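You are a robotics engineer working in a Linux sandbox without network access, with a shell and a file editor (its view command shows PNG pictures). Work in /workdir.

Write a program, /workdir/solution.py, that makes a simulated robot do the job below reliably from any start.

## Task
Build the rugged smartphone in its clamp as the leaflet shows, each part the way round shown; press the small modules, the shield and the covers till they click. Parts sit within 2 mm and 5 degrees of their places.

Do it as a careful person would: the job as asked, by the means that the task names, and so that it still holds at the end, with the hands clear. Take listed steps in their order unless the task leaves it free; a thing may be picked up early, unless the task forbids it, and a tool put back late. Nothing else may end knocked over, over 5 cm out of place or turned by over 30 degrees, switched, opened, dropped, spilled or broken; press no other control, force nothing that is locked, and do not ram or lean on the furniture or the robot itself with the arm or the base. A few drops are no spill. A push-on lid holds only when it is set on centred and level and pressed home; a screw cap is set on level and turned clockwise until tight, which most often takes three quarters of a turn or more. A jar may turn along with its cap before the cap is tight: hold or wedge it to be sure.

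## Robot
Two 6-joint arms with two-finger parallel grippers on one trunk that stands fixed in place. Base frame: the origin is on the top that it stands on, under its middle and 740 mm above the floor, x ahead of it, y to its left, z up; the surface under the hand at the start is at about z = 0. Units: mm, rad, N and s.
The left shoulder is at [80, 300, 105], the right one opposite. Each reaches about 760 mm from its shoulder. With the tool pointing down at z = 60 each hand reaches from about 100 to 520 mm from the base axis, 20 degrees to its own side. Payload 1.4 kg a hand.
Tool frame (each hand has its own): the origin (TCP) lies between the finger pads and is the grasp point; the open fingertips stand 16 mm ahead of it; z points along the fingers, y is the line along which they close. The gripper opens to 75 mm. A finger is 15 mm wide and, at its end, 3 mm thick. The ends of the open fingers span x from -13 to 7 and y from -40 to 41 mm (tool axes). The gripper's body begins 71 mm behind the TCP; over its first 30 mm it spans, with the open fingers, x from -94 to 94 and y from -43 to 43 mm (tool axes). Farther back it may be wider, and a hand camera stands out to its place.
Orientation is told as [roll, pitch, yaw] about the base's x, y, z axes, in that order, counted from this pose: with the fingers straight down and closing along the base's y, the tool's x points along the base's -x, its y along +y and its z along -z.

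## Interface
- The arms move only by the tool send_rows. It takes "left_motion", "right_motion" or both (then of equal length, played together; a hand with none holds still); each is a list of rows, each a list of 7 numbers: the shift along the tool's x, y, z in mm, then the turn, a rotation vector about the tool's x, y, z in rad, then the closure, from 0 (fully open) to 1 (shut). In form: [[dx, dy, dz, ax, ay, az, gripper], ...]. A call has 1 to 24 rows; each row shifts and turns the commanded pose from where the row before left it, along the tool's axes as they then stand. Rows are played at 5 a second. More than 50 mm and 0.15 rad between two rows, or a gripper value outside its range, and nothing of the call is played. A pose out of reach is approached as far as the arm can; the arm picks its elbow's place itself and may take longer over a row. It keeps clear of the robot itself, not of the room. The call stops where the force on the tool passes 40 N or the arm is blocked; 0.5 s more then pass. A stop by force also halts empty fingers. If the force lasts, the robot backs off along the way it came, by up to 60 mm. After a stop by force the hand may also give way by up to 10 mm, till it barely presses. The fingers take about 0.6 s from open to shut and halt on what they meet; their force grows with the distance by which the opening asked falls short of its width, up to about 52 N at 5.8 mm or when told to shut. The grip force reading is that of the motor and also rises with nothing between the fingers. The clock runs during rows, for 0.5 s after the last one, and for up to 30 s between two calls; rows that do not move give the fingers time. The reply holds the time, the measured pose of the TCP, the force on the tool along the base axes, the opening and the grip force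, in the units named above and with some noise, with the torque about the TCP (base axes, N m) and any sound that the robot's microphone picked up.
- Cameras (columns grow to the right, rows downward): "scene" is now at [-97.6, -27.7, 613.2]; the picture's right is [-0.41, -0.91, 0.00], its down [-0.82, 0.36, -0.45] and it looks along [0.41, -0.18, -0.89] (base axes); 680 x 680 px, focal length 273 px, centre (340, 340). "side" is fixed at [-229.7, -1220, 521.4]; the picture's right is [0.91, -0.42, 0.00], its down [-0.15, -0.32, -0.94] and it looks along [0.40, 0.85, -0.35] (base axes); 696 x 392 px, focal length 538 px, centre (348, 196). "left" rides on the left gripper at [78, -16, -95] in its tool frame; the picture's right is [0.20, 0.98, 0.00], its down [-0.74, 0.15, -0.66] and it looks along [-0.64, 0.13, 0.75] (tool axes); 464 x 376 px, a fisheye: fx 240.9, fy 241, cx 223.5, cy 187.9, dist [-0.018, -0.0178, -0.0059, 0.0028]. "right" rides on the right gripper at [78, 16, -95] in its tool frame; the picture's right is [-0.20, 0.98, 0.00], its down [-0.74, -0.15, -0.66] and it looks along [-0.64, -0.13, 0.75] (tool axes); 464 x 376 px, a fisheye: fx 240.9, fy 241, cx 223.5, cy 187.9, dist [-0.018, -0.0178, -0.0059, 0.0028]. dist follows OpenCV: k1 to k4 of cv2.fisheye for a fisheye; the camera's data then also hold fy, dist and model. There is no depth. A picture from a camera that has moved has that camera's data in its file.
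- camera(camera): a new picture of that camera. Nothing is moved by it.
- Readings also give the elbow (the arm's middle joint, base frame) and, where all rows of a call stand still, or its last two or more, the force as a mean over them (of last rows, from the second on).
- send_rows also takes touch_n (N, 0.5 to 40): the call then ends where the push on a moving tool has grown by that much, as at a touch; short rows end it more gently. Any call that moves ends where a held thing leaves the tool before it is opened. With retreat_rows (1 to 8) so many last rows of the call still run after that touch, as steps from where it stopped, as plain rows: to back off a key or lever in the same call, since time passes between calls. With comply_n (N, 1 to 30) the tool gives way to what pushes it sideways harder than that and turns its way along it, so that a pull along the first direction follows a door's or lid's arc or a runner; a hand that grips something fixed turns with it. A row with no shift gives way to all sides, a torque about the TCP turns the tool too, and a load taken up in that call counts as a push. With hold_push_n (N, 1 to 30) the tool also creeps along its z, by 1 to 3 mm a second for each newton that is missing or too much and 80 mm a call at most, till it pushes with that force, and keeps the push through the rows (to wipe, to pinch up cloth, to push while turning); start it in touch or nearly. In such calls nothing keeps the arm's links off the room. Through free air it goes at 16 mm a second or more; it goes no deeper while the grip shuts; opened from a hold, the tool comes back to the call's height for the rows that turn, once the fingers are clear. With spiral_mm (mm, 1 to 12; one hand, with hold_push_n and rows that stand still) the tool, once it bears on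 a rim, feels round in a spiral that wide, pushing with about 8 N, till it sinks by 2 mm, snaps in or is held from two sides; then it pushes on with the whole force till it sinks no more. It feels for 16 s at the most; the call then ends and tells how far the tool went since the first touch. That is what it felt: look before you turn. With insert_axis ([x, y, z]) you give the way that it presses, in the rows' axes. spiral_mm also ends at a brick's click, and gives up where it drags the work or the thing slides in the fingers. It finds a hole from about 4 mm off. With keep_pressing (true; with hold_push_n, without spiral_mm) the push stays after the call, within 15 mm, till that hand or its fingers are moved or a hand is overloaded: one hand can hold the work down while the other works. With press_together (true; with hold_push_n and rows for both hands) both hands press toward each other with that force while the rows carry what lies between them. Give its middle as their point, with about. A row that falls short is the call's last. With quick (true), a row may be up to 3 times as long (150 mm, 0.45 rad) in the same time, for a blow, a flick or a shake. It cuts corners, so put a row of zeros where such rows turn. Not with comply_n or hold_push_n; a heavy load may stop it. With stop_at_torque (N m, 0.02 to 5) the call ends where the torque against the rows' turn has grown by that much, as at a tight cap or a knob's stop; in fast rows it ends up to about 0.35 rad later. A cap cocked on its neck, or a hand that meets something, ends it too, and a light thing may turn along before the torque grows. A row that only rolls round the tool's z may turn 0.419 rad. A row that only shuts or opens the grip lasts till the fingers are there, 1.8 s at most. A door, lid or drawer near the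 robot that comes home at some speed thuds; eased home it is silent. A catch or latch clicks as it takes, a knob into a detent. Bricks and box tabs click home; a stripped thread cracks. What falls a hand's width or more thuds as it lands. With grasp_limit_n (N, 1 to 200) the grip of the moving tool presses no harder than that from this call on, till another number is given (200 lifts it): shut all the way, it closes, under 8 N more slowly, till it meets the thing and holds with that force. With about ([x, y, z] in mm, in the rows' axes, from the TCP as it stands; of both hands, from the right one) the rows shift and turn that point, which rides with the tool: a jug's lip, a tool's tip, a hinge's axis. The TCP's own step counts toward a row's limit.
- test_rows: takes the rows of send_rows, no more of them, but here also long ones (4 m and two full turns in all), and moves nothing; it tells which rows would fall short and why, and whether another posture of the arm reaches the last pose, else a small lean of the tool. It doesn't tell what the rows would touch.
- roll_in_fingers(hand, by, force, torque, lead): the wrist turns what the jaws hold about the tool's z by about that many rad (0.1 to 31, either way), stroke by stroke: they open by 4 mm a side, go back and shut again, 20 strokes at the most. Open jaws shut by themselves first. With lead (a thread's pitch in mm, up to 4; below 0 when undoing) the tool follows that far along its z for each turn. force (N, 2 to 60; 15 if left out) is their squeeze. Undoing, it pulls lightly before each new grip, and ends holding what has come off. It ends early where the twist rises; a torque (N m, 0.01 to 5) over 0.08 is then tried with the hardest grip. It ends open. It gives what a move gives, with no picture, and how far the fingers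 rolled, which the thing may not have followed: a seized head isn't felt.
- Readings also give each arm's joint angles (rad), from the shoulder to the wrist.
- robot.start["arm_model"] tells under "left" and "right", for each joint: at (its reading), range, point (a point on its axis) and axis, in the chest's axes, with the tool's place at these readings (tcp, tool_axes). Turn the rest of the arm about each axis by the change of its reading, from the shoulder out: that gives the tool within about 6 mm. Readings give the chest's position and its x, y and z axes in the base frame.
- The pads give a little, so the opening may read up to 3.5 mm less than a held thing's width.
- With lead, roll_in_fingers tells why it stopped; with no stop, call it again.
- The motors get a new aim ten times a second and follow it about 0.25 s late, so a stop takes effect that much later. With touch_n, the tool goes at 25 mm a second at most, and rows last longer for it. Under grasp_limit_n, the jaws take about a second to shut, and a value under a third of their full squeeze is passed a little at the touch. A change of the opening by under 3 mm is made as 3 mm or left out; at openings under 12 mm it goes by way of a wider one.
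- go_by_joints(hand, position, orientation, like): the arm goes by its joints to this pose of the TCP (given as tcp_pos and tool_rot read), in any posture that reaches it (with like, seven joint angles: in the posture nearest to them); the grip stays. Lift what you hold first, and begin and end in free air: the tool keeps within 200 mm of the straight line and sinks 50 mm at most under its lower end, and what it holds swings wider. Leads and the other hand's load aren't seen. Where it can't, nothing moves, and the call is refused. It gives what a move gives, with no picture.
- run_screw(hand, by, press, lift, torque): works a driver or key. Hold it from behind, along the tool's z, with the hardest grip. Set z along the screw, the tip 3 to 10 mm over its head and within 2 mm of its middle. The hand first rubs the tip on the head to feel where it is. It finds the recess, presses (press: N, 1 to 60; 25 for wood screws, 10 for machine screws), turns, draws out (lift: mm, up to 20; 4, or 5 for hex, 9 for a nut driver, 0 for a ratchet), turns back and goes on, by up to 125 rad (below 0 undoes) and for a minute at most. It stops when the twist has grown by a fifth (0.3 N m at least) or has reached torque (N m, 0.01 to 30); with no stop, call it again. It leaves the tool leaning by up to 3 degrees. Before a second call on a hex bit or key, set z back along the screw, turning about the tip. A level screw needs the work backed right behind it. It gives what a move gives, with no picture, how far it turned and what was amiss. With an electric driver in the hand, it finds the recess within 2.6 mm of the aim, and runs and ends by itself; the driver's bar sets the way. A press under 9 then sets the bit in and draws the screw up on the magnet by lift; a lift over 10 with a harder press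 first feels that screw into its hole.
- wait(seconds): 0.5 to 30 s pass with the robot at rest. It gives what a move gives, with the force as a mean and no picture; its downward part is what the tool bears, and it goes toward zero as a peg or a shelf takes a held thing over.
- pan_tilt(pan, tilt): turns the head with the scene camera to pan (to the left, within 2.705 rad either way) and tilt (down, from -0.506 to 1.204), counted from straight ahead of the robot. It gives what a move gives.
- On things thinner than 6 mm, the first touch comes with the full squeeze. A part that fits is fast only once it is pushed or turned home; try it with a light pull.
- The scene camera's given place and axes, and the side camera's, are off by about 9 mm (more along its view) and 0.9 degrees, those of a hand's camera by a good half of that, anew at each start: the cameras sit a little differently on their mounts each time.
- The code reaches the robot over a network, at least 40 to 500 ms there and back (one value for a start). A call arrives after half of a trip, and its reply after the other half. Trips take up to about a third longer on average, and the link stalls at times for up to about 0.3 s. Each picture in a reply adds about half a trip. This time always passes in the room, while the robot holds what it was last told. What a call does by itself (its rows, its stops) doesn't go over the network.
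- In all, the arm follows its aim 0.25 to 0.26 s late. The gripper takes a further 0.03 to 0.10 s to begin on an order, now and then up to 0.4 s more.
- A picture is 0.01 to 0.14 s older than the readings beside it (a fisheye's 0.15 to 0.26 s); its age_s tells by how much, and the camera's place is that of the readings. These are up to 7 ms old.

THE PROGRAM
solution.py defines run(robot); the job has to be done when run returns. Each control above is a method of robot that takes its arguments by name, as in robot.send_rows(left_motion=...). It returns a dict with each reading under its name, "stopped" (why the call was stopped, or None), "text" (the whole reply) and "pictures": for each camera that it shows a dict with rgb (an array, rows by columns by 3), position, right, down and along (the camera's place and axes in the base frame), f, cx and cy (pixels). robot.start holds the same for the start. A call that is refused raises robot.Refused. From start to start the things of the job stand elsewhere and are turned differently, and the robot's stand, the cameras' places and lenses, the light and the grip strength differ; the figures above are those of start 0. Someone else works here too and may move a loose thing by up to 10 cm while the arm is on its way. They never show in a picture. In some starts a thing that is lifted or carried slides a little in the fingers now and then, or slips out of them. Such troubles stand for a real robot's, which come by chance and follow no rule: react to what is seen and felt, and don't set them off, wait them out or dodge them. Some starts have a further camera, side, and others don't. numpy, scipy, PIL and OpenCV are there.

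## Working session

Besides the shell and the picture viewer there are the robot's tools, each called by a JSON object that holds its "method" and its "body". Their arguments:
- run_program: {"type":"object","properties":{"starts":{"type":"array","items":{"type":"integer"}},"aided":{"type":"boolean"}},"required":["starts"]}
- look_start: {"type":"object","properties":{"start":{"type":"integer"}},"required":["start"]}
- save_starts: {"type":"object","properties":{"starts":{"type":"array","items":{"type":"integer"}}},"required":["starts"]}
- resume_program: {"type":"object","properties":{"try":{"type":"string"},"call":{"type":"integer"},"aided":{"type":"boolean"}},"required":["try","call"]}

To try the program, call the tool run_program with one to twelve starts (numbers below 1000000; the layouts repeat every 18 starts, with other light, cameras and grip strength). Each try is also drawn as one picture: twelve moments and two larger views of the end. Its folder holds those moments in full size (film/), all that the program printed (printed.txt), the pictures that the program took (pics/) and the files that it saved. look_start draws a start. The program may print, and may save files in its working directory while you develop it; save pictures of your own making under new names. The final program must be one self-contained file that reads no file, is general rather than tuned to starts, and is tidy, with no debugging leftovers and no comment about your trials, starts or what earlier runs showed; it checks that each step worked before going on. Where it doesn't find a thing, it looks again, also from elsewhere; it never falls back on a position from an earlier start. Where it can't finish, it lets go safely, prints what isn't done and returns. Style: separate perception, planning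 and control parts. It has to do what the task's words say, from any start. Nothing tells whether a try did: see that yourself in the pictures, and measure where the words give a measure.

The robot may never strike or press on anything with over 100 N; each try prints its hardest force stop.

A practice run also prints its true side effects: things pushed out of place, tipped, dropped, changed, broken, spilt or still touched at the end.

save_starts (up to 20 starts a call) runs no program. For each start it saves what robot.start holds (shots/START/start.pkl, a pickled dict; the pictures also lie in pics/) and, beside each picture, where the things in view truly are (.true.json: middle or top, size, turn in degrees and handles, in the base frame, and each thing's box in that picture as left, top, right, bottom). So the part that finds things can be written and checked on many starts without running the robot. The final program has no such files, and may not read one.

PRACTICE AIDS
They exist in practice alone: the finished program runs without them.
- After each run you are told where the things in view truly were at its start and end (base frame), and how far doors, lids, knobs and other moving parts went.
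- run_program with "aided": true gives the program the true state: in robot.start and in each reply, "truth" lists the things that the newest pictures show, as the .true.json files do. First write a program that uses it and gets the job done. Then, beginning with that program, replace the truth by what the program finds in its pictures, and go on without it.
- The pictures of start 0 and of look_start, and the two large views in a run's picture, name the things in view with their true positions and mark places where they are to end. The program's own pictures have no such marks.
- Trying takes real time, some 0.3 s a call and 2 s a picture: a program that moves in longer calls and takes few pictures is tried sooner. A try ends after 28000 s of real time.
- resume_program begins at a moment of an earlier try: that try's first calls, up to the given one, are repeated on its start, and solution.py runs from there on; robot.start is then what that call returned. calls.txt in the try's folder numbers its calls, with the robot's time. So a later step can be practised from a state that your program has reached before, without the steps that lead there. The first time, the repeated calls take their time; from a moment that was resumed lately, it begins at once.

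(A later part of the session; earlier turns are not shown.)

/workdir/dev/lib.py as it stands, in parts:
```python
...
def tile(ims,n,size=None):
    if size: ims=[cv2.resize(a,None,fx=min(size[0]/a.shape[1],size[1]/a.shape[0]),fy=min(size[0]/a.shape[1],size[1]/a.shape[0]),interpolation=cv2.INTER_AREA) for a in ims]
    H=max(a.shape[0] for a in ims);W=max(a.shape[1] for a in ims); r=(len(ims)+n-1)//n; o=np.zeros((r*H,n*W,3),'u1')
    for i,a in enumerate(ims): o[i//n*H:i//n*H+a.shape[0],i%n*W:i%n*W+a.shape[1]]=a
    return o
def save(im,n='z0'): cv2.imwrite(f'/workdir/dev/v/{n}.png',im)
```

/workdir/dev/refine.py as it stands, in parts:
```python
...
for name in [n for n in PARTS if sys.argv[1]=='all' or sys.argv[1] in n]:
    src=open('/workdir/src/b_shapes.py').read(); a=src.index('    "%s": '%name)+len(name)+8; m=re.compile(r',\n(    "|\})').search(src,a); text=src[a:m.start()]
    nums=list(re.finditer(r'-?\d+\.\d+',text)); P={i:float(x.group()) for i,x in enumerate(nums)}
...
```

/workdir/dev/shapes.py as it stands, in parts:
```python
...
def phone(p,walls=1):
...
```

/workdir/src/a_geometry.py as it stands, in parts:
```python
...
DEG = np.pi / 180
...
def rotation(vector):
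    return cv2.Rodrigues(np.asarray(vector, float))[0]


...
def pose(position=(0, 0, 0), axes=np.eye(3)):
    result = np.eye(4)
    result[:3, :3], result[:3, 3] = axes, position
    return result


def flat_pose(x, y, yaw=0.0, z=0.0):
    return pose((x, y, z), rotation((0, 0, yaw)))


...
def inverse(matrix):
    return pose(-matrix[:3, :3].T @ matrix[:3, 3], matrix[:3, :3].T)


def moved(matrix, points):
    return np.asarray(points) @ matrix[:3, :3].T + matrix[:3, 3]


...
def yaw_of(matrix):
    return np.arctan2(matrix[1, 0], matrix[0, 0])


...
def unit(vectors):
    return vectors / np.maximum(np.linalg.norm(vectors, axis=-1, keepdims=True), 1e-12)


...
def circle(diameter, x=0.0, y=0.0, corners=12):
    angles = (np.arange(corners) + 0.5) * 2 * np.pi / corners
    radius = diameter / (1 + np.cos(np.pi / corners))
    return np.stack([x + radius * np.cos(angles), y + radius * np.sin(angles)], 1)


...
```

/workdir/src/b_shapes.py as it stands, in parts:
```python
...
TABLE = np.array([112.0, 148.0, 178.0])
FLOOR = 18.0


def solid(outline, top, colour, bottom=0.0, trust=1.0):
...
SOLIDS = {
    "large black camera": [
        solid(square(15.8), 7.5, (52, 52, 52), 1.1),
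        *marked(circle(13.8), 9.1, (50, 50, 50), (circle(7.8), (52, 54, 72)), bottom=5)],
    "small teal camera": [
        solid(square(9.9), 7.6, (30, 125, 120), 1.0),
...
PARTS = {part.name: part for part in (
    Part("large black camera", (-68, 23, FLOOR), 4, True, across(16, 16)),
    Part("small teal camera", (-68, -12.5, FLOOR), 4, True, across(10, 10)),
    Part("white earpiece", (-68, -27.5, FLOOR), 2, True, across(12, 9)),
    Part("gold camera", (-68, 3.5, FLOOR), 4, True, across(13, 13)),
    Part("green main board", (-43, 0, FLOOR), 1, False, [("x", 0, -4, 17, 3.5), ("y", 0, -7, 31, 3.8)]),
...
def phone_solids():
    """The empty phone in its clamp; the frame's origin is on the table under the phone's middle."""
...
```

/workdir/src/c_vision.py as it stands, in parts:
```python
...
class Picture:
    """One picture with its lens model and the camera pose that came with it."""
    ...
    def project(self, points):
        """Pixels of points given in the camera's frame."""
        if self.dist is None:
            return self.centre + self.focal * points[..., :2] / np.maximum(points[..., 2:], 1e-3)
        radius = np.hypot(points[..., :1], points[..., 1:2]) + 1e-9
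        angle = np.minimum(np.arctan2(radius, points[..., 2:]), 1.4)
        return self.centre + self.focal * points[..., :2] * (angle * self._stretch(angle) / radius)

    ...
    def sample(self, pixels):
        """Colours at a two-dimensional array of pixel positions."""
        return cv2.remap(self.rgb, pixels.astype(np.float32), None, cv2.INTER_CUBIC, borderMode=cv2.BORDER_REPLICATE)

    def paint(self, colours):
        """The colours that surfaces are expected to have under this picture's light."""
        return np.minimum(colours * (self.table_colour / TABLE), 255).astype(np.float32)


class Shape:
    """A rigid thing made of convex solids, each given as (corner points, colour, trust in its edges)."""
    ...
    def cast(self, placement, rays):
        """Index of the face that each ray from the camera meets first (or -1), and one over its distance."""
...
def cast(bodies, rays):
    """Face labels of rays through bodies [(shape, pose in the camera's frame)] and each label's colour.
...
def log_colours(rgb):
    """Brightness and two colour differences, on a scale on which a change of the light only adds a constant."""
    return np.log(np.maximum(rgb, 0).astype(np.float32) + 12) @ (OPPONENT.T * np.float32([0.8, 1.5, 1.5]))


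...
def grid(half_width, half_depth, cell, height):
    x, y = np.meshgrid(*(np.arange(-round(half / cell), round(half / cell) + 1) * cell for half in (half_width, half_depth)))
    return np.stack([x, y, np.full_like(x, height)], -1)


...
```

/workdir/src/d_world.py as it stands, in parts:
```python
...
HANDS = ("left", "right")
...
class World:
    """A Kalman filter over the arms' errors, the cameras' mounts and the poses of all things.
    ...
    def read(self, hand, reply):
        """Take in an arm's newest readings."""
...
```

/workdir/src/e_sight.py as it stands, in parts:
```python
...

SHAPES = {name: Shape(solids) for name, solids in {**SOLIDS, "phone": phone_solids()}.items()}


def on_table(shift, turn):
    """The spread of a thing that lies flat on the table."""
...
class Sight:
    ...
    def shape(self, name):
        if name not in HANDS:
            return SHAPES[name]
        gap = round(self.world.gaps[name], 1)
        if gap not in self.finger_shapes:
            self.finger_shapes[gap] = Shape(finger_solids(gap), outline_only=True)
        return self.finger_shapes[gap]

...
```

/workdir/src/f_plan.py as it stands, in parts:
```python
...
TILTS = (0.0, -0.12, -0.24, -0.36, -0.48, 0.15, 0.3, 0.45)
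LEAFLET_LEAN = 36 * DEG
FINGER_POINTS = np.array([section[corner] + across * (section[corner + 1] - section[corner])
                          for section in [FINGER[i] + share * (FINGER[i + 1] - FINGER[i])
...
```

```bash
cd /workdir && cat dev/hooks.py dev/e8.py dev/lg.sh dev/vw.py dev/lib.py dev/fake.py dev/t7.py dev/t12.py; rm -f dev/ph.pkl dev/fing.pkl dev/ba.pkl dev/ba2.pkl; ls runs; du -sh runs; df -h /workdir | tail -1
```

```text
import pickle, time
np.set_printoptions(precision=2,suppress=True,linewidth=200)
LOGF=open('log.txt','w'); REC=[]
def LOG(*a): print(*a,file=LOGF,flush=True)
def TRACE(name,fit,good): LOG('    fit %-20s sup %.2f n %d sur %.1f %s'%(name,fit.support,fit.count,fit.surprise,'' if good else 'REJECTED'))
def CALL(hand,rows,options):
    r=hand.reply; h=hand.name; extra=[l for l in r['text'].split('\n') if not re.match(r'(t:|left|right|chest|head)',l)]
    LOG('  %s t%.1f n%d'%(h[0],r['t'],len(rows)),np.sum(rows,0)[:3],options or '','tip',tip_of(hand.tool()),'F',r[h+'_contact_force'],'gap',r[h+'_finger_gap'],r[h+'_grip_force'],r['stopped'] or '',extra or '')
class Rec:
    Refused=None
    def __init__(s,robot): s.r=robot; s.start=robot.start; s.Refused=robot.Refused; s.truth={}; s.note(robot.start); REC.append(('start',{},robot.start))
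    def note(s,r):
        for t in r.get('truth') or []: s.truth[t['name']]=t
    def __getattr__(s,n):
        def f(**k):
            r=getattr(s.r,n)(**k); s.note(r); REC.append((n,k,r)); return r
        return f
def dump(extra=None): pickle.dump((REC,extra),open('rec.pkl','wb'))
def truth_pose(t): return flat_pose(*t['centre'][:2],t['yaw']*DEG)
def find_phone(pic):
    g=grid(250,450,2.5,17)+(350,0,0); px=pic.project(moved(inverse(pic.pose),g)); im=pic.sample(px); best=(-1,)
    rays=unit(grid(67.5,130,2.5,-3000))
    for yaw in np.arange(-102,-77,4)*DEG:
        lab,col=cast([(SHAPES['phone'],flat_pose(0,0,yaw,-3017))],rays); t=cv2.GaussianBlur(pic.paint(col)[lab],(0,0),0.8)
        r=cv2.matchTemplate(im,t,cv2.TM_CCOEFF_NORMED); v,u=np.unravel_index(r.argmax(),r.shape)
        if r.max()>best[0]: best=(r.max(),flat_pose(*g[v+52,u+27,:2],yaw))
    return best[1]
def places(w,part): return [w.where('phone')@part.place@flat_pose(0,0,i*2*np.pi/part.turns) for i in range(part.turns)]
class Exp:
    def __init__(s,robot):
        s.robot=robot=Rec(robot); s.w=w=World(robot.start); s.sight=Sight(robot,w); s.hands={h:Hand(robot,w,h) for h in HANDS}; s.seated=set(); s.views=[]
        L=robot.truth['leaflet']; s.leaflet=flat_pose(*L['centre'][:2],(L['yaw']+90)*DEG)@pose((-96,0,0))
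        w.set('phone',find_phone(Picture(robot.start['pictures']['scene'])),on_table(12,0.04))
        for h in HANDS: s.sight.measure(Picture(robot.start['pictures'][h],h),h,0.4)
        for h in HANDS: s.park(h)
        for h in HANDS:
            c=w.where('phone')[:3,3]; foot=w.chains[h].points[0]; az=np.arctan2(*(c-foot)[1::-1])
            for dy,back,z,tilt in ((0,70,100,0),(0.9,20,70,0),(-0.9,20,70,0),(0,0,55,-0.3)):
                yaw=az+dy; tip=c-back*np.array([np.cos(yaw),np.sin(yaw),0])*-0.3; tip[2]=z; v=(tip-foot)*(1,1,0); tip-=unit(v)*max(np.linalg.norm(v)-480,0)
                s.go(h,tool_at(tip,yaw,tilt)); s.look(h)
            s.park(h)
        s.sync(); s.out=None
        LOG('phone',w.where('phone')[:3,3],yaw_of(w.where('phone'))/DEG)
    def sync(s):
        for n,t in s.robot.truth.items():
            if n in PARTS and n not in s.w.values: s.w.set(n,truth_pose(t),on_table(4,0.04))
    def room(s,h,without=()): return Room(s.w,s.leaflet,s.seated,h,without)
    def go(s,h,T,gap=None):
        H=s.hands[h]; room=s.room(h); r=room.route(H.tool(),room.eased(T),H.gap())
        if gap: H.closure=1-gap/75
        return H.follow(r)
    def park(s,h):
        sg=1 if h=='left' else -1; s.go(h,tool_at((290,sg*380,120),sg*0.3))
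    def use(s,h):
        if s.out and s.out!=h: s.park(s.out)
        s.out=h
    def look(s,h,first=(),tag=''):
        p=s.last=s.sight.take(h); LOG('look',h,tag,len(REC)-1); ok=True
        if s.sight.shows(p,'phone',330): s.sight.measure(p,'phone',0.4)
        s.sight.measure(p,h,0.3)
        for n in list(first)+[n for n in s.w.things() if n in PARTS and n not in first and n not in s.seated]:
            if n in first: ok&=s.sight.measure(p,n,0.45)
            elif s.sight.shows(p,n,260): s.sight.measure(p,n)
        s.views.append((len(REC)-1,h,tag,dict(s.w.gaps),{n:s.w.expect(p,n) for n in s.w.things()+[h]},{n:s.w.where(n) for n in s.w.things()+[h]})); s.sync()
        return ok
    def direct(s,part):
        R={h:s.room(h,[part.name]) for h in HANDS}; O=s.w.where(part.name); best=None
        for k in holds_of(part):
            a=R[k.hand].cost(k,O,k.width+10)
            if a is None: continue
            for i,P in enumerate(places(s.w,part)):
                b=R[k.hand].cost(k,P,k.width+2)
                if b is not None and (best is None or a+b<best[0]): best=(a+b,k,i)
        return best
    def pick(s,part,k):
        w=s.w; h=k.hand; H=s.hands[h]; n=part.name; s.use(h)
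        at=lambda lift: shifted(w.where(n)@k.tool,UP*lift)
        s.go(h,at(35),min(k.width+12,75))
        if not s.look(h,[n],'pick35'):
            g=w.expect(s.last,n)[0]; sh=SHAPES[n]; c=max(0.8,part.size.max()/40); r=search(s.last,sh,g,110,np.arange(0,2*np.pi/part.turns,0.15),c,part.size[2]-1,s.sight.in_front(s.last,n,g,110))
            LOG('SEARCH',r[0][0]); w.set(n,w.camera(s.last)[0]@r[0][1],on_table(2,0.08)); return False
        height=tip_of(k.tool)[2]; hover=part.size[2]+4-height
        H.follow([at(hover)]); s.look(h,[n],'hover'); H.settle(at(hover),1.0,2.0)
        if height<6 and k.tilt==0 and n!='green main board':
            H.nudge(at(0)); H.settle(at(0),0.8,1.5); s.look(h,[n],'low')
            H.nudge(at(-height-6)); F=H.reply[h+'_contact_force']; LOG('TOUCH',h,tip_of(H.tool())[2],F); w.touch(h,TIP,-0.1*max(F[2],0),0.3)
            H.play([shifted(H.command,UP*(height+6))])
        else: H.nudge(at(0))
        LOG('settled',H.settle(at(0),0.9,0.5),H.miss(at(0)))
        H.set_gap(0,grasp_limit_n=35); before=inverse(H.tool())@w.where(n)
        w.hand_over(n,h); w.loosen(n,[0.7,0.7,0.1,0.01,0.01,0.04]); s.look(h,[n],'closed')
        H.follow([shifted(H.tool(),UP*20)]); w.loosen(n,[0.1,0.1,0.1,0.01,0.01,0.005]); s.look(h,[n],'lifted')
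        LOG('INHAND',to_twist(inverse(before)@w.values[n]),'tip in part',tip_of(inverse(w.values[n])),'gap',H.gap(),k.width)
        return True
    def insert(s,part,k,i,off=(0,0,0)):
        w=s.w; h=k.hand; H=s.hands[h]; n=part.name
        at=lambda lift: shifted(places(w,part)[i],UP*lift+off)@inverse(w.values[n])
        def err(): 
            e=to_twist(inverse(w.where('phone')@part.place)@w.where(n)@inverse(flat_pose(0,0,i*2*np.pi/part.turns))); return np.r_[e[:3],e[3:]/DEG]
        def down(d,**o): return H.send([np.r_[H.command[:3,:3].T@(-UP*min(d,40)),0,0,0]]*int(np.ceil(d/40)),**o)
        s.go(h,at(20)); w.loosen(n,[0.1,0.1,0.1,0.005,0.005,0.005]); s.look(h,[n],'above20')
        if H.gap()<k.width-4: LOG('LOST'); w.hand_over(n,None); return
        H.nudge(at(11)); H.settle(at(11),0.8,1.5); s.look(h,[n],'above11')
        for attempt in range(3):
            H.nudge(at(4.5)); H.settle(at(4),0.6,1.0); s.look(h,[n],'above4'); H.settle(at(4),0.45,1.0); LOG('ERR',err())
            H.send([np.zeros(6)]*2,hold_push_n=12,spiral_mm=2.5,insert_axis=[float(x) for x in H.command[:3,:3].T@-UP]); LOG('SPIRAL',err(),H.reply['stopped'],H.reply['text'].split('\n')[22:]); snap='snap' in H.reply['text']
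            down(12,touch_n=1.5); snap|='snap' in H.reply['text']
            for f in (20,30):
                if snap or not part.clicks: break
                down(80,touch_n=f); snap|='snap' in H.reply['text']; LOG('PRESS',f,err(),snap)
            s.look(h,[n],'pressed'); LOG('ERR',err())
            if snap or not part.clicks: break
            H.follow([at(7)]); w.loosen(n,[0.3,0.3,0.5,0.03,0.03,0.02]); s.look(h,[n],'again')
        w.hand_over(n,None); s.seated.add(n); H.set_gap(k.width+3.5)
        H.follow([shifted(H.tool(),UP*18)]); w.set(n,places(w,part)[i],[0.7,0.7,0.5,0.02,0.02,0.03]); s.look(h,[n],'released'); LOG('FINAL',n,attempt,snap,err(),s.robot.truth[n])
def run(robot):
  try:
    e=Exp(robot); w=e.w
    for name,part in PARTS.items():
      for again in range(3):
        if name not in w.values: LOG('UNKNOWN',name); break
        if e.out: e.park(e.out); e.out=None
        b=e.direct(part)
        if not b: LOG('NOHOLD',name); break
        _,k,i=b; LOG('PART',name,k.hand,k.grip,k.quarter,k.tilt,i)
        if e.pick(part,k): e.insert(part,k,i); break
    e.park(e.out)
  finally: dump(e.views)
#!/bin/bash
# lg.sh run partname-prefix [from-pattern]
awk -v p="PART $2" 'index($0,p)==1{f=1;print;next} /^PART /{f=0} f' runs/$1/log.txt | awk -v q="${3:-PART}" '$0~q{g=1} g' | sed -E "s/\[?'stops so far[^']*'\]?//; s/ +/ /g; s/\[ /[/g; s/ \]/]/g" | cut -c1-${W:-170}
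# vw.py run half idx idx ... : crops about the fingertips with the model drawn over
exec(open('/workdir/dev/lib.py').read())
R,V=pickle.load(open(f'/workdir/runs/{sys.argv[1]}/rec.pkl','rb')); half=int(sys.argv[2]); want=[int(a) for a in sys.argv[3:]]; ims=[]
for idx,h,tag,gaps,E,Wd in V:
    if idx not in want: continue
    p=Picture(R[idx][2]['pictures'][h],h); B=[(Shape(finger_solids(gaps[h]),True) if n in HANDS else SHAPES[n],E[n][0]) for n in E if n in SHAPES or n==h]
    c=p.project(moved(E[h][0],TIP)).astype(int); S=max(1,160//half); o=overlay(p,B,(c[0]-half,c[1]-half,c[0]+half,c[1]+half),S,1.6)[:2]; o=[a.copy() for a in o]; cv2.putText(o[0],f'{idx} {tag}',(3,14),0,0.5,(0,255,255)); ims+=o
save(tile(ims,4))
import pickle,sys,os,time,glob
for f in sorted(glob.glob('/workdir/src/[a-y]_*.py')): exec(compile(open(f).read(),f,'exec'))
np.set_printoptions(precision=2,suppress=True,linewidth=200)
def render(pic,bodies,box,S=3,colours=None):
    x0,y0,x1,y1=box
    u,v=np.meshgrid(x0-0.5+(np.arange((x1-x0)*S)+0.5)/S,y0-0.5+(np.arange((y1-y0)*S)+0.5)/S)
    px=np.stack([u,v],-1); lab,col=cast(bodies,pic.rays(px))
    return lab,(pic.paint(col) if colours is None else colours),pic.sample(px)
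def bbox(pic,shape,T,m=6):
    uv=pic.project(moved(T,shape.corners)); a=np.maximum(uv.min(0)-m,0).astype(int); b=np.minimum(uv.max(0)+m,pic.size).astype(int); return (*a,*b)
def overlay(pic,bodies,box,S=3,gain=1.3,flip=True):
    lab,col,real=render(pic,bodies,box,S)
    e=(lab!=np.roll(lab,1,0))|(lab!=np.roll(lab,1,1)); o=np.clip(real*gain,0,255); o2=o.copy(); o2[e]=0.5*o2[e]+0.5*np.array([255,255,0])
    f=(lambda a:a[::-1,::-1,::-1].astype('u1')) if flip else (lambda a:a[...,::-1].astype('u1'))
    return f(o),f(o2),f(np.clip(col[lab]*gain,0,255))
def tile(ims,n,size=None):
    if size: ims=[cv2.resize(a,None,fx=min(size[0]/a.shape[1],size[1]/a.shape[0]),fy=min(size[0]/a.shape[1],size[1]/a.shape[0]),interpolation=cv2.INTER_AREA) for a in ims]
    H=max(a.shape[0] for a in ims);W=max(a.shape[1] for a in ims); r=(len(ims)+n-1)//n; o=np.zeros((r*H,n*W,3),'u1')
    for i,a in enumerate(ims): o[i//n*H:i//n*H+a.shape[0],i%n*W:i%n*W+a.shape[1]]=a
    return o
def save(im,n='z0'): cv2.imwrite(f'/workdir/dev/v/{n}.png',im)
# kinematic stand-in: checks that the code runs
import sys,os; os.makedirs('/tmp/fk',exist_ok=True); os.chdir('/tmp/fk'); exec(open('/workdir/solution.py').read())
import json
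class Fake:
    class Refused(Exception): pass
    def __init__(s,n):
        s.start=pickle.load(open(f'/workdir/shots/{n}/start.pkl','rb')); s.start['truth']=json.load(open(f'/workdir/shots/{n}/pics/000_scene.true.json'))['things']; s.T={h:read_pose(s.start,h) for h in HANDS}; s.l=dict(s.start); s.ch={h:Chain(s.start,h) for h in HANDS}
    def send_rows(s,**k):
        from scipy.spatial.transform import Rotation as R
        s.l=dict(s.l,stopped=None,text='')
        for h in HANDS:
            for r in k.get(h+'_motion',[]):
                assert np.linalg.norm(r[:3])<=50 and np.linalg.norm(r[3:6])<=.15; s.T[h]=s.T[h]@from_twist(np.array(r[:6])); s.l[h+'_finger_gap']=75*(1-r[6])
                if s.ch[h].margin(s.ch[h].solve(s.T[h]))<0: print('LIMIT',h,s.ch[h].solve(s.T[h]))
            s.l[h+'_tcp_pos']=s.T[h][:3,3]; s.l[h+'_tool_rot']=R.from_matrix(s.T[h][:3,:3]@DOWN).as_euler('xyz')
        return s.l
    def camera(s,camera): d=dict(s.start['pictures'][camera]); d['rgb']=d['rgb']*0+np.uint8(TABLE); return dict(pictures={camera:d})
t=time.time(); run(Fake(int(sys.argv[1]))); print(time.time()-t,len(REC))
exec(open('/workdir/dev/lib.py').read()); import json
def places(w,part): return [w.where('phone')@part.place@flat_pose(0,0,i*2*np.pi/part.turns) for i in range(part.turns)]
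os.chdir('/tmp/fk'); exec(open('/workdir/dev/hooks.py').read()); exec(open('/workdir/dev/e7.py').read())
for s in range(18):
    st=pickle.load(open(f'/workdir/shots/{s}/start.pkl','rb')); T={}
    for f in glob.glob(f'/workdir/shots/{s}/pics/*.true.json'):
        for t in json.load(open(f))['things']: T[t['name']]=t
    e=Exp.__new__(Exp); e.w=w=World(st); e.seated=set(); L=T['leaflet']; e.leaflet=flat_pose(*L['centre'][:2],(L['yaw']+90)*DEG)@pose((-96,0,0))
    w.set('phone',find_phone(Picture(st['pictures']['scene'])),on_table(12,0.04))
    for h,sg in zip(HANDS,(1,-1)): w.postures[h]=Posture(w.chains[h],w.chains[h].solve(tool_at((290,sg*380,120),sg*0.3)),np.zeros(6))
    for n,t in T.items():
        if n in PARTS: w.set(n,truth_pose(t),on_table(1,.01))
    o=''
    for n,p in PARTS.items():
        if n not in T: o+=' ?    '; continue
        b=e.direct(p); o+=' %s%5.2f'%(b[1].hand[0],b[1].tilt) if b else ' -    '
        w.set(n,places(w,p)[0],on_table(1,.01)); e.seated.add(n)
    print('%2d'%s,w.where('phone')[:2,3].round(),o)
exec(open('/workdir/dev/lib.py').read()); import json
def slab(lean,L=297,x0=-96):
    T=pose((x0,0,0),rotation((0,lean*DEG,0))); return Shape([(moved(T,np.array([(x,y,z) for x in(0,3) for y in(-210,210) for z in(0,L)],float)),(230,230,230),1)])
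ims=[]
for s in range(18):
    st=pickle.load(open(f'/workdir/shots/{s}/start.pkl','rb'))
    if 'side' not in st['pictures'] or len(ims)>=4: continue
    L=[t for t in json.load(open(f'/workdir/shots/{s}/pics/000_scene.true.json'))['things'] if t['name']=='leaflet'][0]; T=flat_pose(*L['centre'][:2],(L['yaw']+90)*DEG); print(s,L['size'])
    for c in ('side','scene'):
        p=Picture(st['pictures'][c]); A=inverse(p.pose)@T; b=bbox(p,slab(36,328),A,25); o=overlay(p,[(slab(26.8),A)],b,3)[1].copy(); o2=overlay(p,[(slab(36,328),A)],b,3)[1]; m=(o!=o2).any(2)&(o2[...,1].astype(int)-o2[...,0]>90); o[m]=(0,0,255); ims.append(o[::-1,::-1])
save(tile(ims,2,(640,480)))
002_start4
003_start4
004_start1
005_start1
005_start8
006_start1
006_start13
006_start17
006_start6
007_start1
007_start19
008_start1
009_start1
010_start1
010_start2
010_start5
010_start9
011_start13
011_start15
012_start12
012_start15
1.1G	runs
/dev/vda        252G  2.6G   79G   4% /
```

View /workdir/start0/pics/000_scene.png

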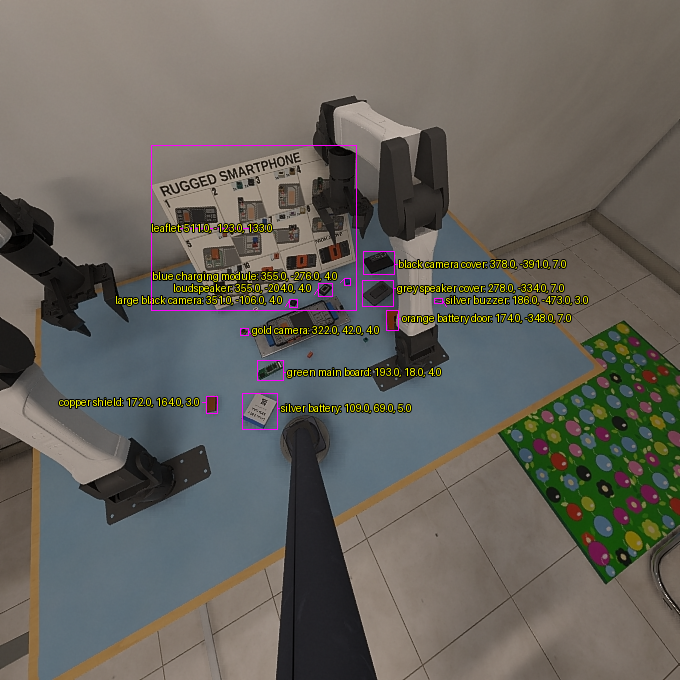

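```bash
cd /workdir && dev/lg.sh 012_start12 "gold" | grep -v "fit " ; dev/lg.sh 012_start12 "grey" | grep -v "fit "
```

```text
PART gold camera left ('x', 0, 0, 13, 3.7) 1 0.0 0
 l t192.4 n15 [61.52 -380.22 92.47] tip [140.75 35.94 42.51] F [0.6, 0.7, 1.4] gap 24.9 0.0 
look left pick35 161
 l t193.4 n1 [-5.29 2.92 24.23] tip [140.5 34.95 16.31] F [-0.2, -1.1, 1.2] gap 24.9 0.1 
look left hover 163
 l t194.3 n1 [-1.18 0.04 2.76] tip [140.37 33.82 13.07] F [-1.2, 0.9, -0.5] gap 24.9 0.0 
 l t195.1 n1 [-0.27 0.42 9.36] tip [140.76 32.77 3.82] F [0.3, -0.4, 1.3] gap 24.9 0.0 
 l t195.9 n1 [0.64 0.74 0.11] tip [140.37 33.95 2.07] F [-0.5, -0.5, 0.4] gap 24.9 0.0 
 l t196.7 n1 [-0.38 0.32 -1.47] tip [140.57 33.94 2.02] F [0.8, -0.1, -0.2] gap 24.9 0.1 
 l t197.4 n1 [-0.25 0.19 -1.51] tip [141.13 33.86 2.35] F [0.2, -1.1, -0.6] gap 24.9 0.0 
look left low 169
 l t198.4 n1 [-0.12 -0.34 8.57] tip [141.32 33.27 1.3] F [-0.7, -0.2, 6.0] gap 24.9 0.0 
TOUCH left 1.2976972042173216 [-0.7, -0.2, 6.0]
 l t199.2 n1 [0.18 -0.29 -9.69] tip [140.6 35.96 1.17] F [-0.3, 2.2, -1.7] gap 24.9 0.0 
 l t199.9 n1 [-1.57 -0.88 -2.29] tip [142.2 31.93 4.76] F [-0.9, 1.5, -0.8] gap 24.9 0.1 
 l t200.7 n1 [1.99 0.32 0.96] tip [141.53 33.63 3.58] F [1.3, -2.6, 0.7] gap 24.9 0.1 
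settled True (np.float64(0.6090056572261723), np.float64(-0.1131580008460027), np.float64(0.0040906410295917985))
 l t202.1 n1 [0. 0. 0.] {'grasp_limit_n': 35} tip [141.51 33.54 3.79] F [-0.6, 0.3, 0.8] gap 12.0 29.3 
look left closed 175
 l t203.1 n1 [0.09 -0.52 -18.23] tip [141.16 33.78 20.94] F [-1.0, 3.1, -1.8] gap 12.0 29.5 
look left lifted 177
INHAND [-0.6 0.35 -0.15 -0.02 -0. -0.] tip in part [0.47 0.23 3.95] gap 12.0 13
 l t206.2 n12 [-217.06 83.05 -27.5] tip [380.5 14.7 43.51] F [1.3, -0.9, 1.0] gap 12.0 29.6 
look left above20 179
 l t207.2 n1 [-1.03 0.88 10.77] tip [383.12 17.29 33.06] F [-0.7, 0.6, 1.2] gap 12.0 29.6 
 l t208.0 n1 [0.75 -0.57 0.03] tip [382.55 17.15 32.43] F [-1.6, 0.8, -1.0] gap 12.0 29.9 
look left above11 182
 l t209.0 n1 [0.67 0.28 5.82] tip [380.48 17.67 22.71] F [2.5, -2.3, 0.0] gap 12.0 29.8 
 l t209.8 n1 [-1.5 -0.87 -2.94] tip [382.2 16.29 25.95] F [0.9, -0.6, 0.5] gap 12.0 29.9 
look left above4 185
 l t211.0 n1 [-0.33 1.1 0.18] tip [383.48 15.11 28.57] F [6.5, -4.6, 1.0] gap 12.0 29.2 
 l t211.8 n1 [0.79 1.4 2.31] tip [381.77 17.43 25.42] F [-5.7, 3.5, -1.3] gap 12.0 29.5 
 l t212.5 n1 [-0.59 -0.69 -0.52] tip [383.37 16.58 26.09] F [-7.5, 5.8, -1.6] gap 12.0 29.4 
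 l t213.3 n1 [0.83 0.09 0.08] tip [382.81 16.77 25.8] F [0.3, -1.0, 0.3] gap 12.0 30.1 
ERR [-0.11 0.37 3.8 -0.06 0.07 0.13]
 l t215.9 n2 [0. 0. 0.] {'hold_push_n': 12, 'spiral_mm': 2.5, 'insert_axis': [-0.04456569420536363, 0.021939978681991212, 0.9987655061301578]} tip [383.23 16.74 20.67] F 
SPIRAL [-0.04 0.83 -1.34 0.61 -0.41 0.09] stopped in row 2 (left hand): it sank and bears again, or is held from two sides; the commanded pose is now the measured one ['c
 l t216.8 n1 [-0.34 0.29 11.99] {'touch_n': 1.5} tip [383.2 16.77 20.67] F [0.2, -0.7, 0.5] gap 12.0 28.9 stopped in row 1 (left hand): the force on the tool changed by a
look left pressed 192
ERR [-0.41 1.18 -1.4 1.27 -0.25 0.17]
 l t218.8 n1 [0. 0. 0.] tip [383.77 15.99 20.9] F [0.2, 1.5, -0.4] gap 16.9 0.2 
 l t219.7 n1 [-0.13 -1.86 -18.18] tip [383.73 15.96 36.23] F [7.9, -6.0, 2.3] gap 16.9 0.1 
look left released 195
FINAL gold camera 0 True [0.03 0.03 0. -0. 0. -0.01] {'name': 'gold camera', 'centre': [378.0, 18.0, 23.0], 'size': [13.0, 13.0, 9.0], 'yaw': -90.0, 'tilt': 0, 'foot_top_
 l t223.6 n15 [81.86 356.76 -88.07] tip [290.35 380.13 119.12] F [-1.0, -0.5, -1.4] gap 16.9 0.1 
```

```bash
cd /workdir && python - <<'E'
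import pickle
R,V=pickle.load(open('runs/012_start12/rec.pkl','rb'))
print(len(R))
for n,k,r in R:
    if 'spiral_mm' in k:
        print(r['text']); print([ (a,b) for a,b in r.items() if a not in('text','pictures','truth')]); print(list(r['pictures'])); break
for n,k,r in R:
    if n=='camera':
        print(r['text']); print(r.keys(), {a:b for a,b in list(r['pictures'].values())[0].items() if a!='rgb'}); break
print(R[-1][2]['t'])
E
ls runs/012_start12 runs/012_start12/film; cat runs/012_start12/printed.txt | head -30; cat shots/0/pics/000_scene.true.json | head -c 1500
```

```text
638
t: 70.3
left_tcp_pos: [398.8, 21.0, 39.0]
left_tool_rot: [-0.009, -0.04, -1.574]
left_contact_force: [0.7, -0.7, 0.1]
left_mean force: [4.04, -4.11, 6.26]
left_torque: [0.07, 0.04, 0.02]
left_finger_gap: 14.8
left_grip_force: 34.6
left_joint angles: [0.749, 0.806, 0.0, 1.031, 1.283, 1.536, -0.824]
left_elbow: [214.0, 157.0, 288.0]
right_tcp_pos: [288.2, -376.4, 133.9]
right_tool_rot: [0.009, -0.009, -0.281]
right_contact_force: [0.4, -0.1, 0.3]
right_mean force: [-0.12, 0.23, -0.21]
right_torque: [0.01, -0.02, -0.01]
right_finger_gap: 75.0
right_grip_force: 0.0
right_joint angles: [-0.321, 0.04, 0.0, 1.747, 1.346, 1.562, -0.042]
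right_elbow: [88.9, -309.9, 369.2]
left joints allow a turn about the tool's z of: [1.222, -2.967]
the left tool went since the first touch: [-0.2, 0.3, -0.9]
chest position: [0.2, 0.1, 105.0]
chest axes: [[1.0, 0.0, 0.0], [0.0, 1.0, 0.0], [0.0, 0.0, 1.0]]
head pan, tilt: [-0.15, 1.028]
heard: snap
stopped in row 2 (left hand): it sank and bears again, or is held from two sides; the commanded pose is now the measured one
[('stopped', 'stopped in row 2 (left hand): it sank and bears again, or is held from two sides; the commanded pose is now the measured one'), ('t', 70.3), ('left_tcp_pos', [398.8, 21.0, 39.0]), ('left_tool_rot', [-0.009, -0.04, -1.574]), ('left_contact_force', [0.7, -0.7, 0.1]), ('left_mean force', [4.04, -4.11, 6.26]), ('left_torque', [0.07, 0.04, 0.02]), ('left_finger_gap', 14.8), ('left_grip_force', 34.6), ('left_joint angles', [0.749, 0.806, 0.0, 1.031, 1.283, 1.536, -0.824]), ('left_elbow', [214.0, 157.0, 288.0]), ('right_tcp_pos', [288.2, -376.4, 133.9]), ('right_tool_rot', [0.009, -0.009, -0.281]), ('right_contact_force', [0.4, -0.1, 0.3]), ('right_mean force', [-0.12, 0.23, -0.21]), ('right_torque', [0.01, -0.02, -0.01]), ('right_finger_gap', 75.0), ('right_grip_force', 0.0), ('right_joint angles', [-0.321, 0.04, 0.0, 1.747, 1.346, 1.562, -0.042]), ('right_elbow', [88.9, -309.9, 369.2]), ("left joints allow a turn about the tool's z of", [1.222, -2.967]), ('the left tool went since the first touch', [-0.2, 0.3, -0.9]), ('chest position', [0.2, 0.1, 105.0]), ('chest axes', [[1.0, 0.0, 0.0], [0.0, 1.0, 0.0], [0.0, 0.0, 1.0]]), ('head pan, tilt', [-0.15, 1.028]), ('heard', 'snap'), ('stopped in row 2 (left hand)', 'it sank and bears again, or is held from two sides; the commanded pose is now the measured one')]
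[]
taken
dict_keys(['stopped', 'text', 'taken', 'truth', 'pictures']) {'position': array([305.9,  17.4, 185.5]), 'right': array([ 0.5771,  0.8141, -0.0656]), 'down': array([ 0.4426, -0.2443,  0.8628]), 'along': array([ 0.6864, -0.5269, -0.5012]), 'f': 240.9, 'cx': 223.5, 'cy': 187.9, 'fy': 241.0, 'dist': array([-0.018 , -0.0178, -0.0059,  0.0028]), 'model': 'fisheye', 'age_s': 0.22}
774.5
runs/012_start12:
calls.txt
film
film.png
log.txt
pics
printed.txt
rec.pkl
solution.py

runs/012_start12/film:
00_0s.png
01_39s.png
02_62s.png
03_96s.png
04_138s.png
05_192s.png
06_241s.png
07_346s.png
08_430s.png
09_590s.png
10_694s.png
11_775s.png
{"time_s": 0.0, "things": [{"name": "green main board", "centre": [193.0, 18.0, 4.0], "size": [24.0, 62.0, 7.0], "yaw": 5.0, "tilt": 0, "foot_top_z": [0.0, 7.0], "box": [257, 360, 283, 380]}, {"name": "silver battery", "centre": [109.0, 69.0, 5.0], "size": [54.0, 64.0, 9.0], "yaw": 41.0, "tilt": 0, "foot_top_z": [0.0, 9.0], "box": [242, 393, 277, 429]}, {"name": "large black camera", "centre": [351.0, -106.0, 4.0], "size": [16.0, 16.0, 9.0], "yaw": -136.0, "tilt": 0, "foot_top_z": [0.0, 9.0], "box": [289, 299, 297, 307]}, {"name": "gold camera", "centre": [322.0, 42.0, 4.0], "size": [13.0, 13.0, 9.0], "yaw": 40.0, "tilt": 0, "foot_top_z": [0.0, 9.0], "box": [240, 328, 248, 335]}, {"name": "white earpiece", "centre": [374.0, -7.0, 4.0], "size": [12.0, 9.0, 7.0], "yaw": -77.0, "tilt": 0, "foot_top_z": [0.0, 7.0]}, {"name": "loudspeaker", "centre": [355.0, -204.0, 4.0], "size": [36.0, 24.0, 8.0], "yaw": -64.0, "tilt": 0, "foot_top_z": [0.0, 8.0], "box": [318, 283, 332, 296]}, {"name": "blue charging module", "centre": [355.0, -276.0, 4.0], "size": [13.0, 22.0, 7.0], "yaw": -103.0, "tilt": 0, "foot_top_z": [0.0, 7.0], "box": [344, 278, 350, 285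]}, {"name": "yellow card reader", "centre": [244.0, -436.0, 3.0], "size": [16.0, 16.0, 7.0], "yaw": -24.0, "tilt": 0, "foot_top_z": [0.0, 7.0]}, {"name": "silver buzzer", "centre": [186.0, -473.0, 3.0], "size": [20.0, 10.0, 7.0], "yaw": 51.0, "tilt": 0, "foot_top_z": [0.0, 7.0], "box": [434, 298, 442, 303]}, {"name": "black camera cover", 
```

```bash
cd /workdir && cat > dev/t14.py <<'E'
exec(open('/workdir/dev/lib.py').read()); import json
im=np.full((700,1400,3),255,'u1'); P=lambda x,y:(int(620-y),int(640-x))
n=0
for s in range(18):
    T={}
    for f in glob.glob(f'/workdir/shots/{s}/pics/*.true.json'):
        for t in json.load(open(f))['things']: T[t['name']]=t
    if s==0: print(list(T))
    ex=[k for k in T if k not in PARTS and k!='leaflet']; mi=[k for k in PARTS if k not in T]
    if ex or mi: print(s,ex,mi)
    for k,t in T.items():
        if k in PARTS: cv2.circle(im,P(*t['centre'][:2]),3 if PARTS[k].radius<25 else 6,(200,0,0) if PARTS[k].radius<25 else (0,0,200),-1)
st=pickle.load(open(f'/workdir/shots/0/start.pkl','rb')); w=World(st)
for h in HANDS:
    c=w.chains[h]; print(h,c.points,c.limits.T,c.rest)
    for r in (100,200,300,400,500): cv2.circle(im,P(*c.points[0][:2]),r,(150,150,150),1)
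save(cv2.resize(im,None,fx=0.7,fy=0.7,interpolation=cv2.INTER_AREA))
E
OMP_NUM_THREADS=1 python dev/t14.py
```

```text
['green main board', 'silver battery', 'large black camera', 'gold camera', 'white earpiece', 'loudspeaker', 'blue charging module', 'yellow card reader', 'silver buzzer', 'black camera cover', 'grey speaker cover', 'orange battery door', 'copper shield', 'leaflet']
0 [] ['small teal camera', 'red headphone jack']
7 [] ['white earpiece']
8 [] ['small teal camera']
14 [] ['small teal camera', 'white earpiece']
16 [] ['small teal camera']
left [[ 60.1 299.8  64.3]
 [ 80.1 299.6 105.2]
 [194.7 298.9 343.1]
 [446.7 297.2 353.1]
 [484.7 297.  278.3]
 [444.5 297.1 243.8]] [[-2.58 -1.54  0.03 -1.54  0.03 -2.06]
 [ 3.02  2.06  3.05  1.54  3.11  2.06]] [0.01 0.45 1.32 1.39 1.57 0.01]
right [[  60.1 -300.2   64.3]
 [  80.1 -300.   105.2]
 [ 197.6 -299.3  341.7]
 [ 449.2 -297.6  359.5]
 [ 486.5 -297.4  284.4]
 [ 446.  -297.4  250.2]] [[-2.58 -1.54  0.03 -1.54  0.03 -2.06]
 [ 3.02  2.06  3.05  1.54  3.11  2.06]] [ 0.01  0.46  1.28  1.43  1.56 -0.01]
```

View /workdir/dev/v/z0.png

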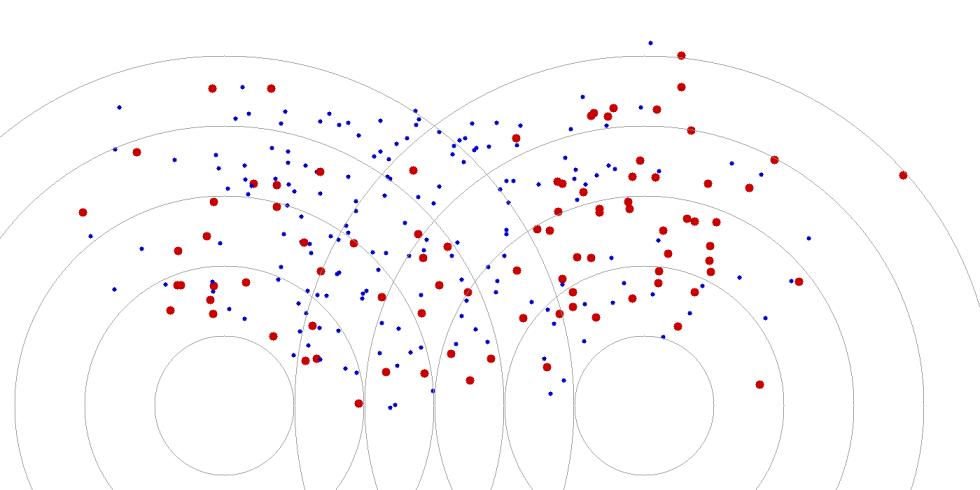

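```bash
cd /workdir && cat > src/e0_find.py <<'E'
# ======================================================================================
# Perception: finding things whose place is not known
# ======================================================================================

SHAPES = {name: Shape(solids) for name, solids in {**SOLIDS, "phone": phone_solids()}.items()}


def off_table(picture, blur=0.7):
    """For each pixel, how much its hue differs from the table's around it. Shadows hardly count."""
    hue = log_colours(cv2.GaussianBlur(picture.rgb, (0, 0), blur))[..., 1:]
    table = log_colours(picture.table_colour)[1:]
    alike = np.float32(np.linalg.norm(hue - table, axis=2) < 0.35)[::4, ::4, None]
    local = (cv2.GaussianBlur(hue[::4, ::4] * alike, (0, 0), 6) + 0.02 * table) / (cv2.GaussianBlur(alike, (0, 0), 6)[..., None] + 0.02)
    return np.linalg.norm(hue - cv2.resize(local, hue.shape[1::-1]), axis=2)


def find_phone(picture, camera):
    """The likeness and the pose of the best match for the clamp in a view of the whole table."""
    cell, height, far = 2.5, 17.0, 3000.0
    points = grid(300, 550, cell, height) + (350, 0, 0)
    image, rays, found = picture.sample(picture.project(moved(inverse(camera), points))), unit(grid(80, 135, cell, -far)), []
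    for yaw in np.arange(-110, -69, 4) * DEG:
        labels, colours = cast([(SHAPES["phone"], flat_pose(0, 0, yaw, -far - height))], rays)
        likeness = cv2.matchTemplate(image, cv2.GaussianBlur(picture.paint(colours)[labels], (0, 0), 0.8), cv2.TM_CCOEFF_NORMED)
        row, column = np.add(np.unravel_index(likeness.argmax(), likeness.shape), np.array(labels.shape) // 2)
        found.append((float(likeness.max()), flat_pose(*points[row, column, :2], yaw)))
    return max(found, key=lambda item: item[0])


def find_leaflet(picture, camera, phone):
    """The contrast along the best match for the leaflet's outline, and the pose of the middle of its lower edge."""
    half, along = LEAFLET_WIDTH / 2, np.linspace(0, 1, 24)[:, None]
    edges = [((0, -half, 0), (0, half, 0), (0, 0, 1)), ((0, half, 0), (0, half, 200), (0, -1, 0)), ((0, -half, 0), (0, -half, 200), (0, 1, 0))]
    outline = np.array([[start + along * np.subtract(end, start) + np.multiply(inward, offset) for start, end, inward in edges]
                        for offset in (3, 8, -3, -8)]).reshape(-1, 3) @ rotation((0, LEAFLET_LEAN, 0)).T
    signs = np.repeat([1.0, -1.0], len(outline) // 2) * 2 / len(outline)
    paper = np.clip(off_table(picture) / 0.6, 0, 1)
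    centre, best = phone[:3, 3] + (170, 0, 0), (-1.0, None)
    for places, yaws in ((grid(110, 260, 8, 0), np.arange(-12, 13, 4) * DEG), (grid(10, 12, 2, 0), np.arange(-3, 4) * DEG)):
        middle, yaws = (centre, yaws) if best[1] is None else (best[1][:3, 3], yaws + yaw_of(best[1]))
        places = places.reshape(-1, 3) + middle
        for yaw in yaws:
            pixels = picture.project(moved(inverse(camera), places[:, None] + outline @ rotation((0, 0, yaw)).T))
            contrast = cv2.remap(paper, np.float32(pixels), None, cv2.INTER_LINEAR, borderMode=cv2.BORDER_REPLICATE) @ signs
            if contrast.max() > best[0]:
                best = float(contrast.max()), flat_pose(*places[contrast.argmax(), :2], yaw)
    return best
E
git mv -k src/e_sight.py src/e_sight.py 2>/dev/null; mv src/e0_find.py src/e_find.py; mv src/e_sight.py src/e_sight2.py; mv src/e_sight2.py src/f_sight.py; mv src/f_plan.py src/g_plan.py; mv src/g_hand.py src/h_hand.py
python - <<'E'
import re
p='/workdir/src/f_sight.py'; s=open(p).read()
s=s.replace('''SHAPES = {name: Shape(solids) for name, solids in {**SOLIDS, "phone": phone_solids()}.items()}


''','\n'); open(p,'w').write(s)
p='/workdir/src/g_plan.py'; s=open(p).read(); s=s.replace("LEAFLET_LEAN = 36 * DEG\n",""); open(p,'w').write(s)
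p='/workdir/src/b_shapes.py'; s=open(p).read(); s=s.replace("FLOOR = 18.0\n","FLOOR = 18.0\nLEAFLET_WIDTH, LEAFLET_HEIGHT, LEAFLET_LEAN = 420.0, 297.0, 26.8 * DEG\n"); open(p,'w').write(s)
E
cat > dev/t15.py <<'E'
exec(open('/workdir/dev/lib.py').read()); import json
ims=[]
for s in range(18):
    st=pickle.load(open(f'/workdir/shots/{s}/start.pkl','rb'))
    L=[t for t in json.load(open(f'/workdir/shots/{s}/pics/000_scene.true.json'))['things'] if t['name']=='leaflet'][0]; T=flat_pose(*L['centre'][:2],(L['yaw']+90)*DEG)@pose((-96,0,0))
    p=Picture(st['pictures']['scene'],'scene'); t=time.time(); sc,P=find_phone(p,p.pose); c,F=find_leaflet(p,p.pose,P)
    print(s,'%.2f %.2f'%(sc,c),P[:2,3],'err',(F-T)[:2,3],'%.1f'%((yaw_of(F)-yaw_of(T))/DEG),'rel',(T-P)[:2,3],'%.1fs'%(time.time()-t),np.array(st['head pan, tilt']))
    if s in(0,3,7,11): ims.append(cv2.cvtColor(np.uint8(np.clip(off_table(p)*255,0,255)),cv2.COLOR_GRAY2BGR))
save(tile(ims,2,(480,480)))
E
OMP_NUM_THREADS=1 python dev/t15.py
```

```text
0 0.68 0.41 [262.5 -77.5] err [-14.51  23.82] 2.0 rel [152.51 -43.82] 0.4s [-0.42  1.11]
1 0.71 0.54 [282.5   5. ] err [10.5  3. ] 0.0 rel [145.5  -5. ] 0.3s [-0.03  1.12]
2 0.66 0.55 [382.5  45. ] err [10.44 -6.35] 0.0 rel [121.56 -61.65] 0.3s [0.15 1.04]
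3 0.74 0.37 [350.  65.] err [-29.01  21.68] 0.0 rel [169.01 -35.68] 0.3s [0.07 1.02]
4 0.72 0.54 [367.5 -45. ] err [-5.5  1. ] 1.0 rel [143.5  71. ] 0.3s [-0.08  1.  ]
5 0.74 0.56 [325.  95.] err [ 2.99 -4.68] 0.0 rel [141.01 -69.32] 0.3s [0.27 0.98]
6 0.70 0.54 [330.   12.5] err [ 4.94 11.85] 0.0 rel [123.06 -73.85] 0.3s [-0.03  0.95]
7 0.75 0.44 [ 332.5 -195. ] err [6.5 1. ] 0.0 rel [145.5  -5. ] 0.3s [-0.48  1.11]
8 0.70 0.48 [320. -50.] err [-0.01 -1.32] -1.0 rel [154.01   1.32] 0.3s [-0.06  1.01]
9 0.70 0.51 [ 377.5 -102.5] err [ 8.49 -4.18] -2.0 rel [135.51  72.18] 0.3s [-0.38  1.04]
10 0.66 0.49 [375. 150.] err [ 1. -1.] 1.0 rel [141. -13.] 0.3s [0.21 0.99]
11 0.60 0.42 [390.   52.5] err [32.  -1.5] 1.0 rel [136.   13.5] 0.3s [-0.17  1.15]
12 0.64 0.37 [380. -40.] err [22.  6.] 0.0 rel [148. -10.] 0.3s [-0.15  1.03]
13 0.77 0.59 [320.   -2.5] err [-4.01 -2.18] 0.0 rel [148.01  32.18] 0.3s [-0.14  1.  ]
14 0.68 0.49 [337.5  65. ] err [15.5 17. ] 1.0 rel [140.5 -15. ] 0.3s [0.09 1.09]
15 0.69 0.44 [387.5  52.5] err [16.44  1.15] 0.0 rel [127.56  40.85] 0.3s [0.18 1.05]
16 0.66 0.53 [365. -45.] err [-9.  3.] 0.0 rel [163.  -5.] 0.3s [-0.09  1.  ]
17 0.74 0.49 [367.5  70. ] err [-4.56 20.35] -1.0 rel [128.56 -14.35] 0.3s [0.04 1.04]
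```

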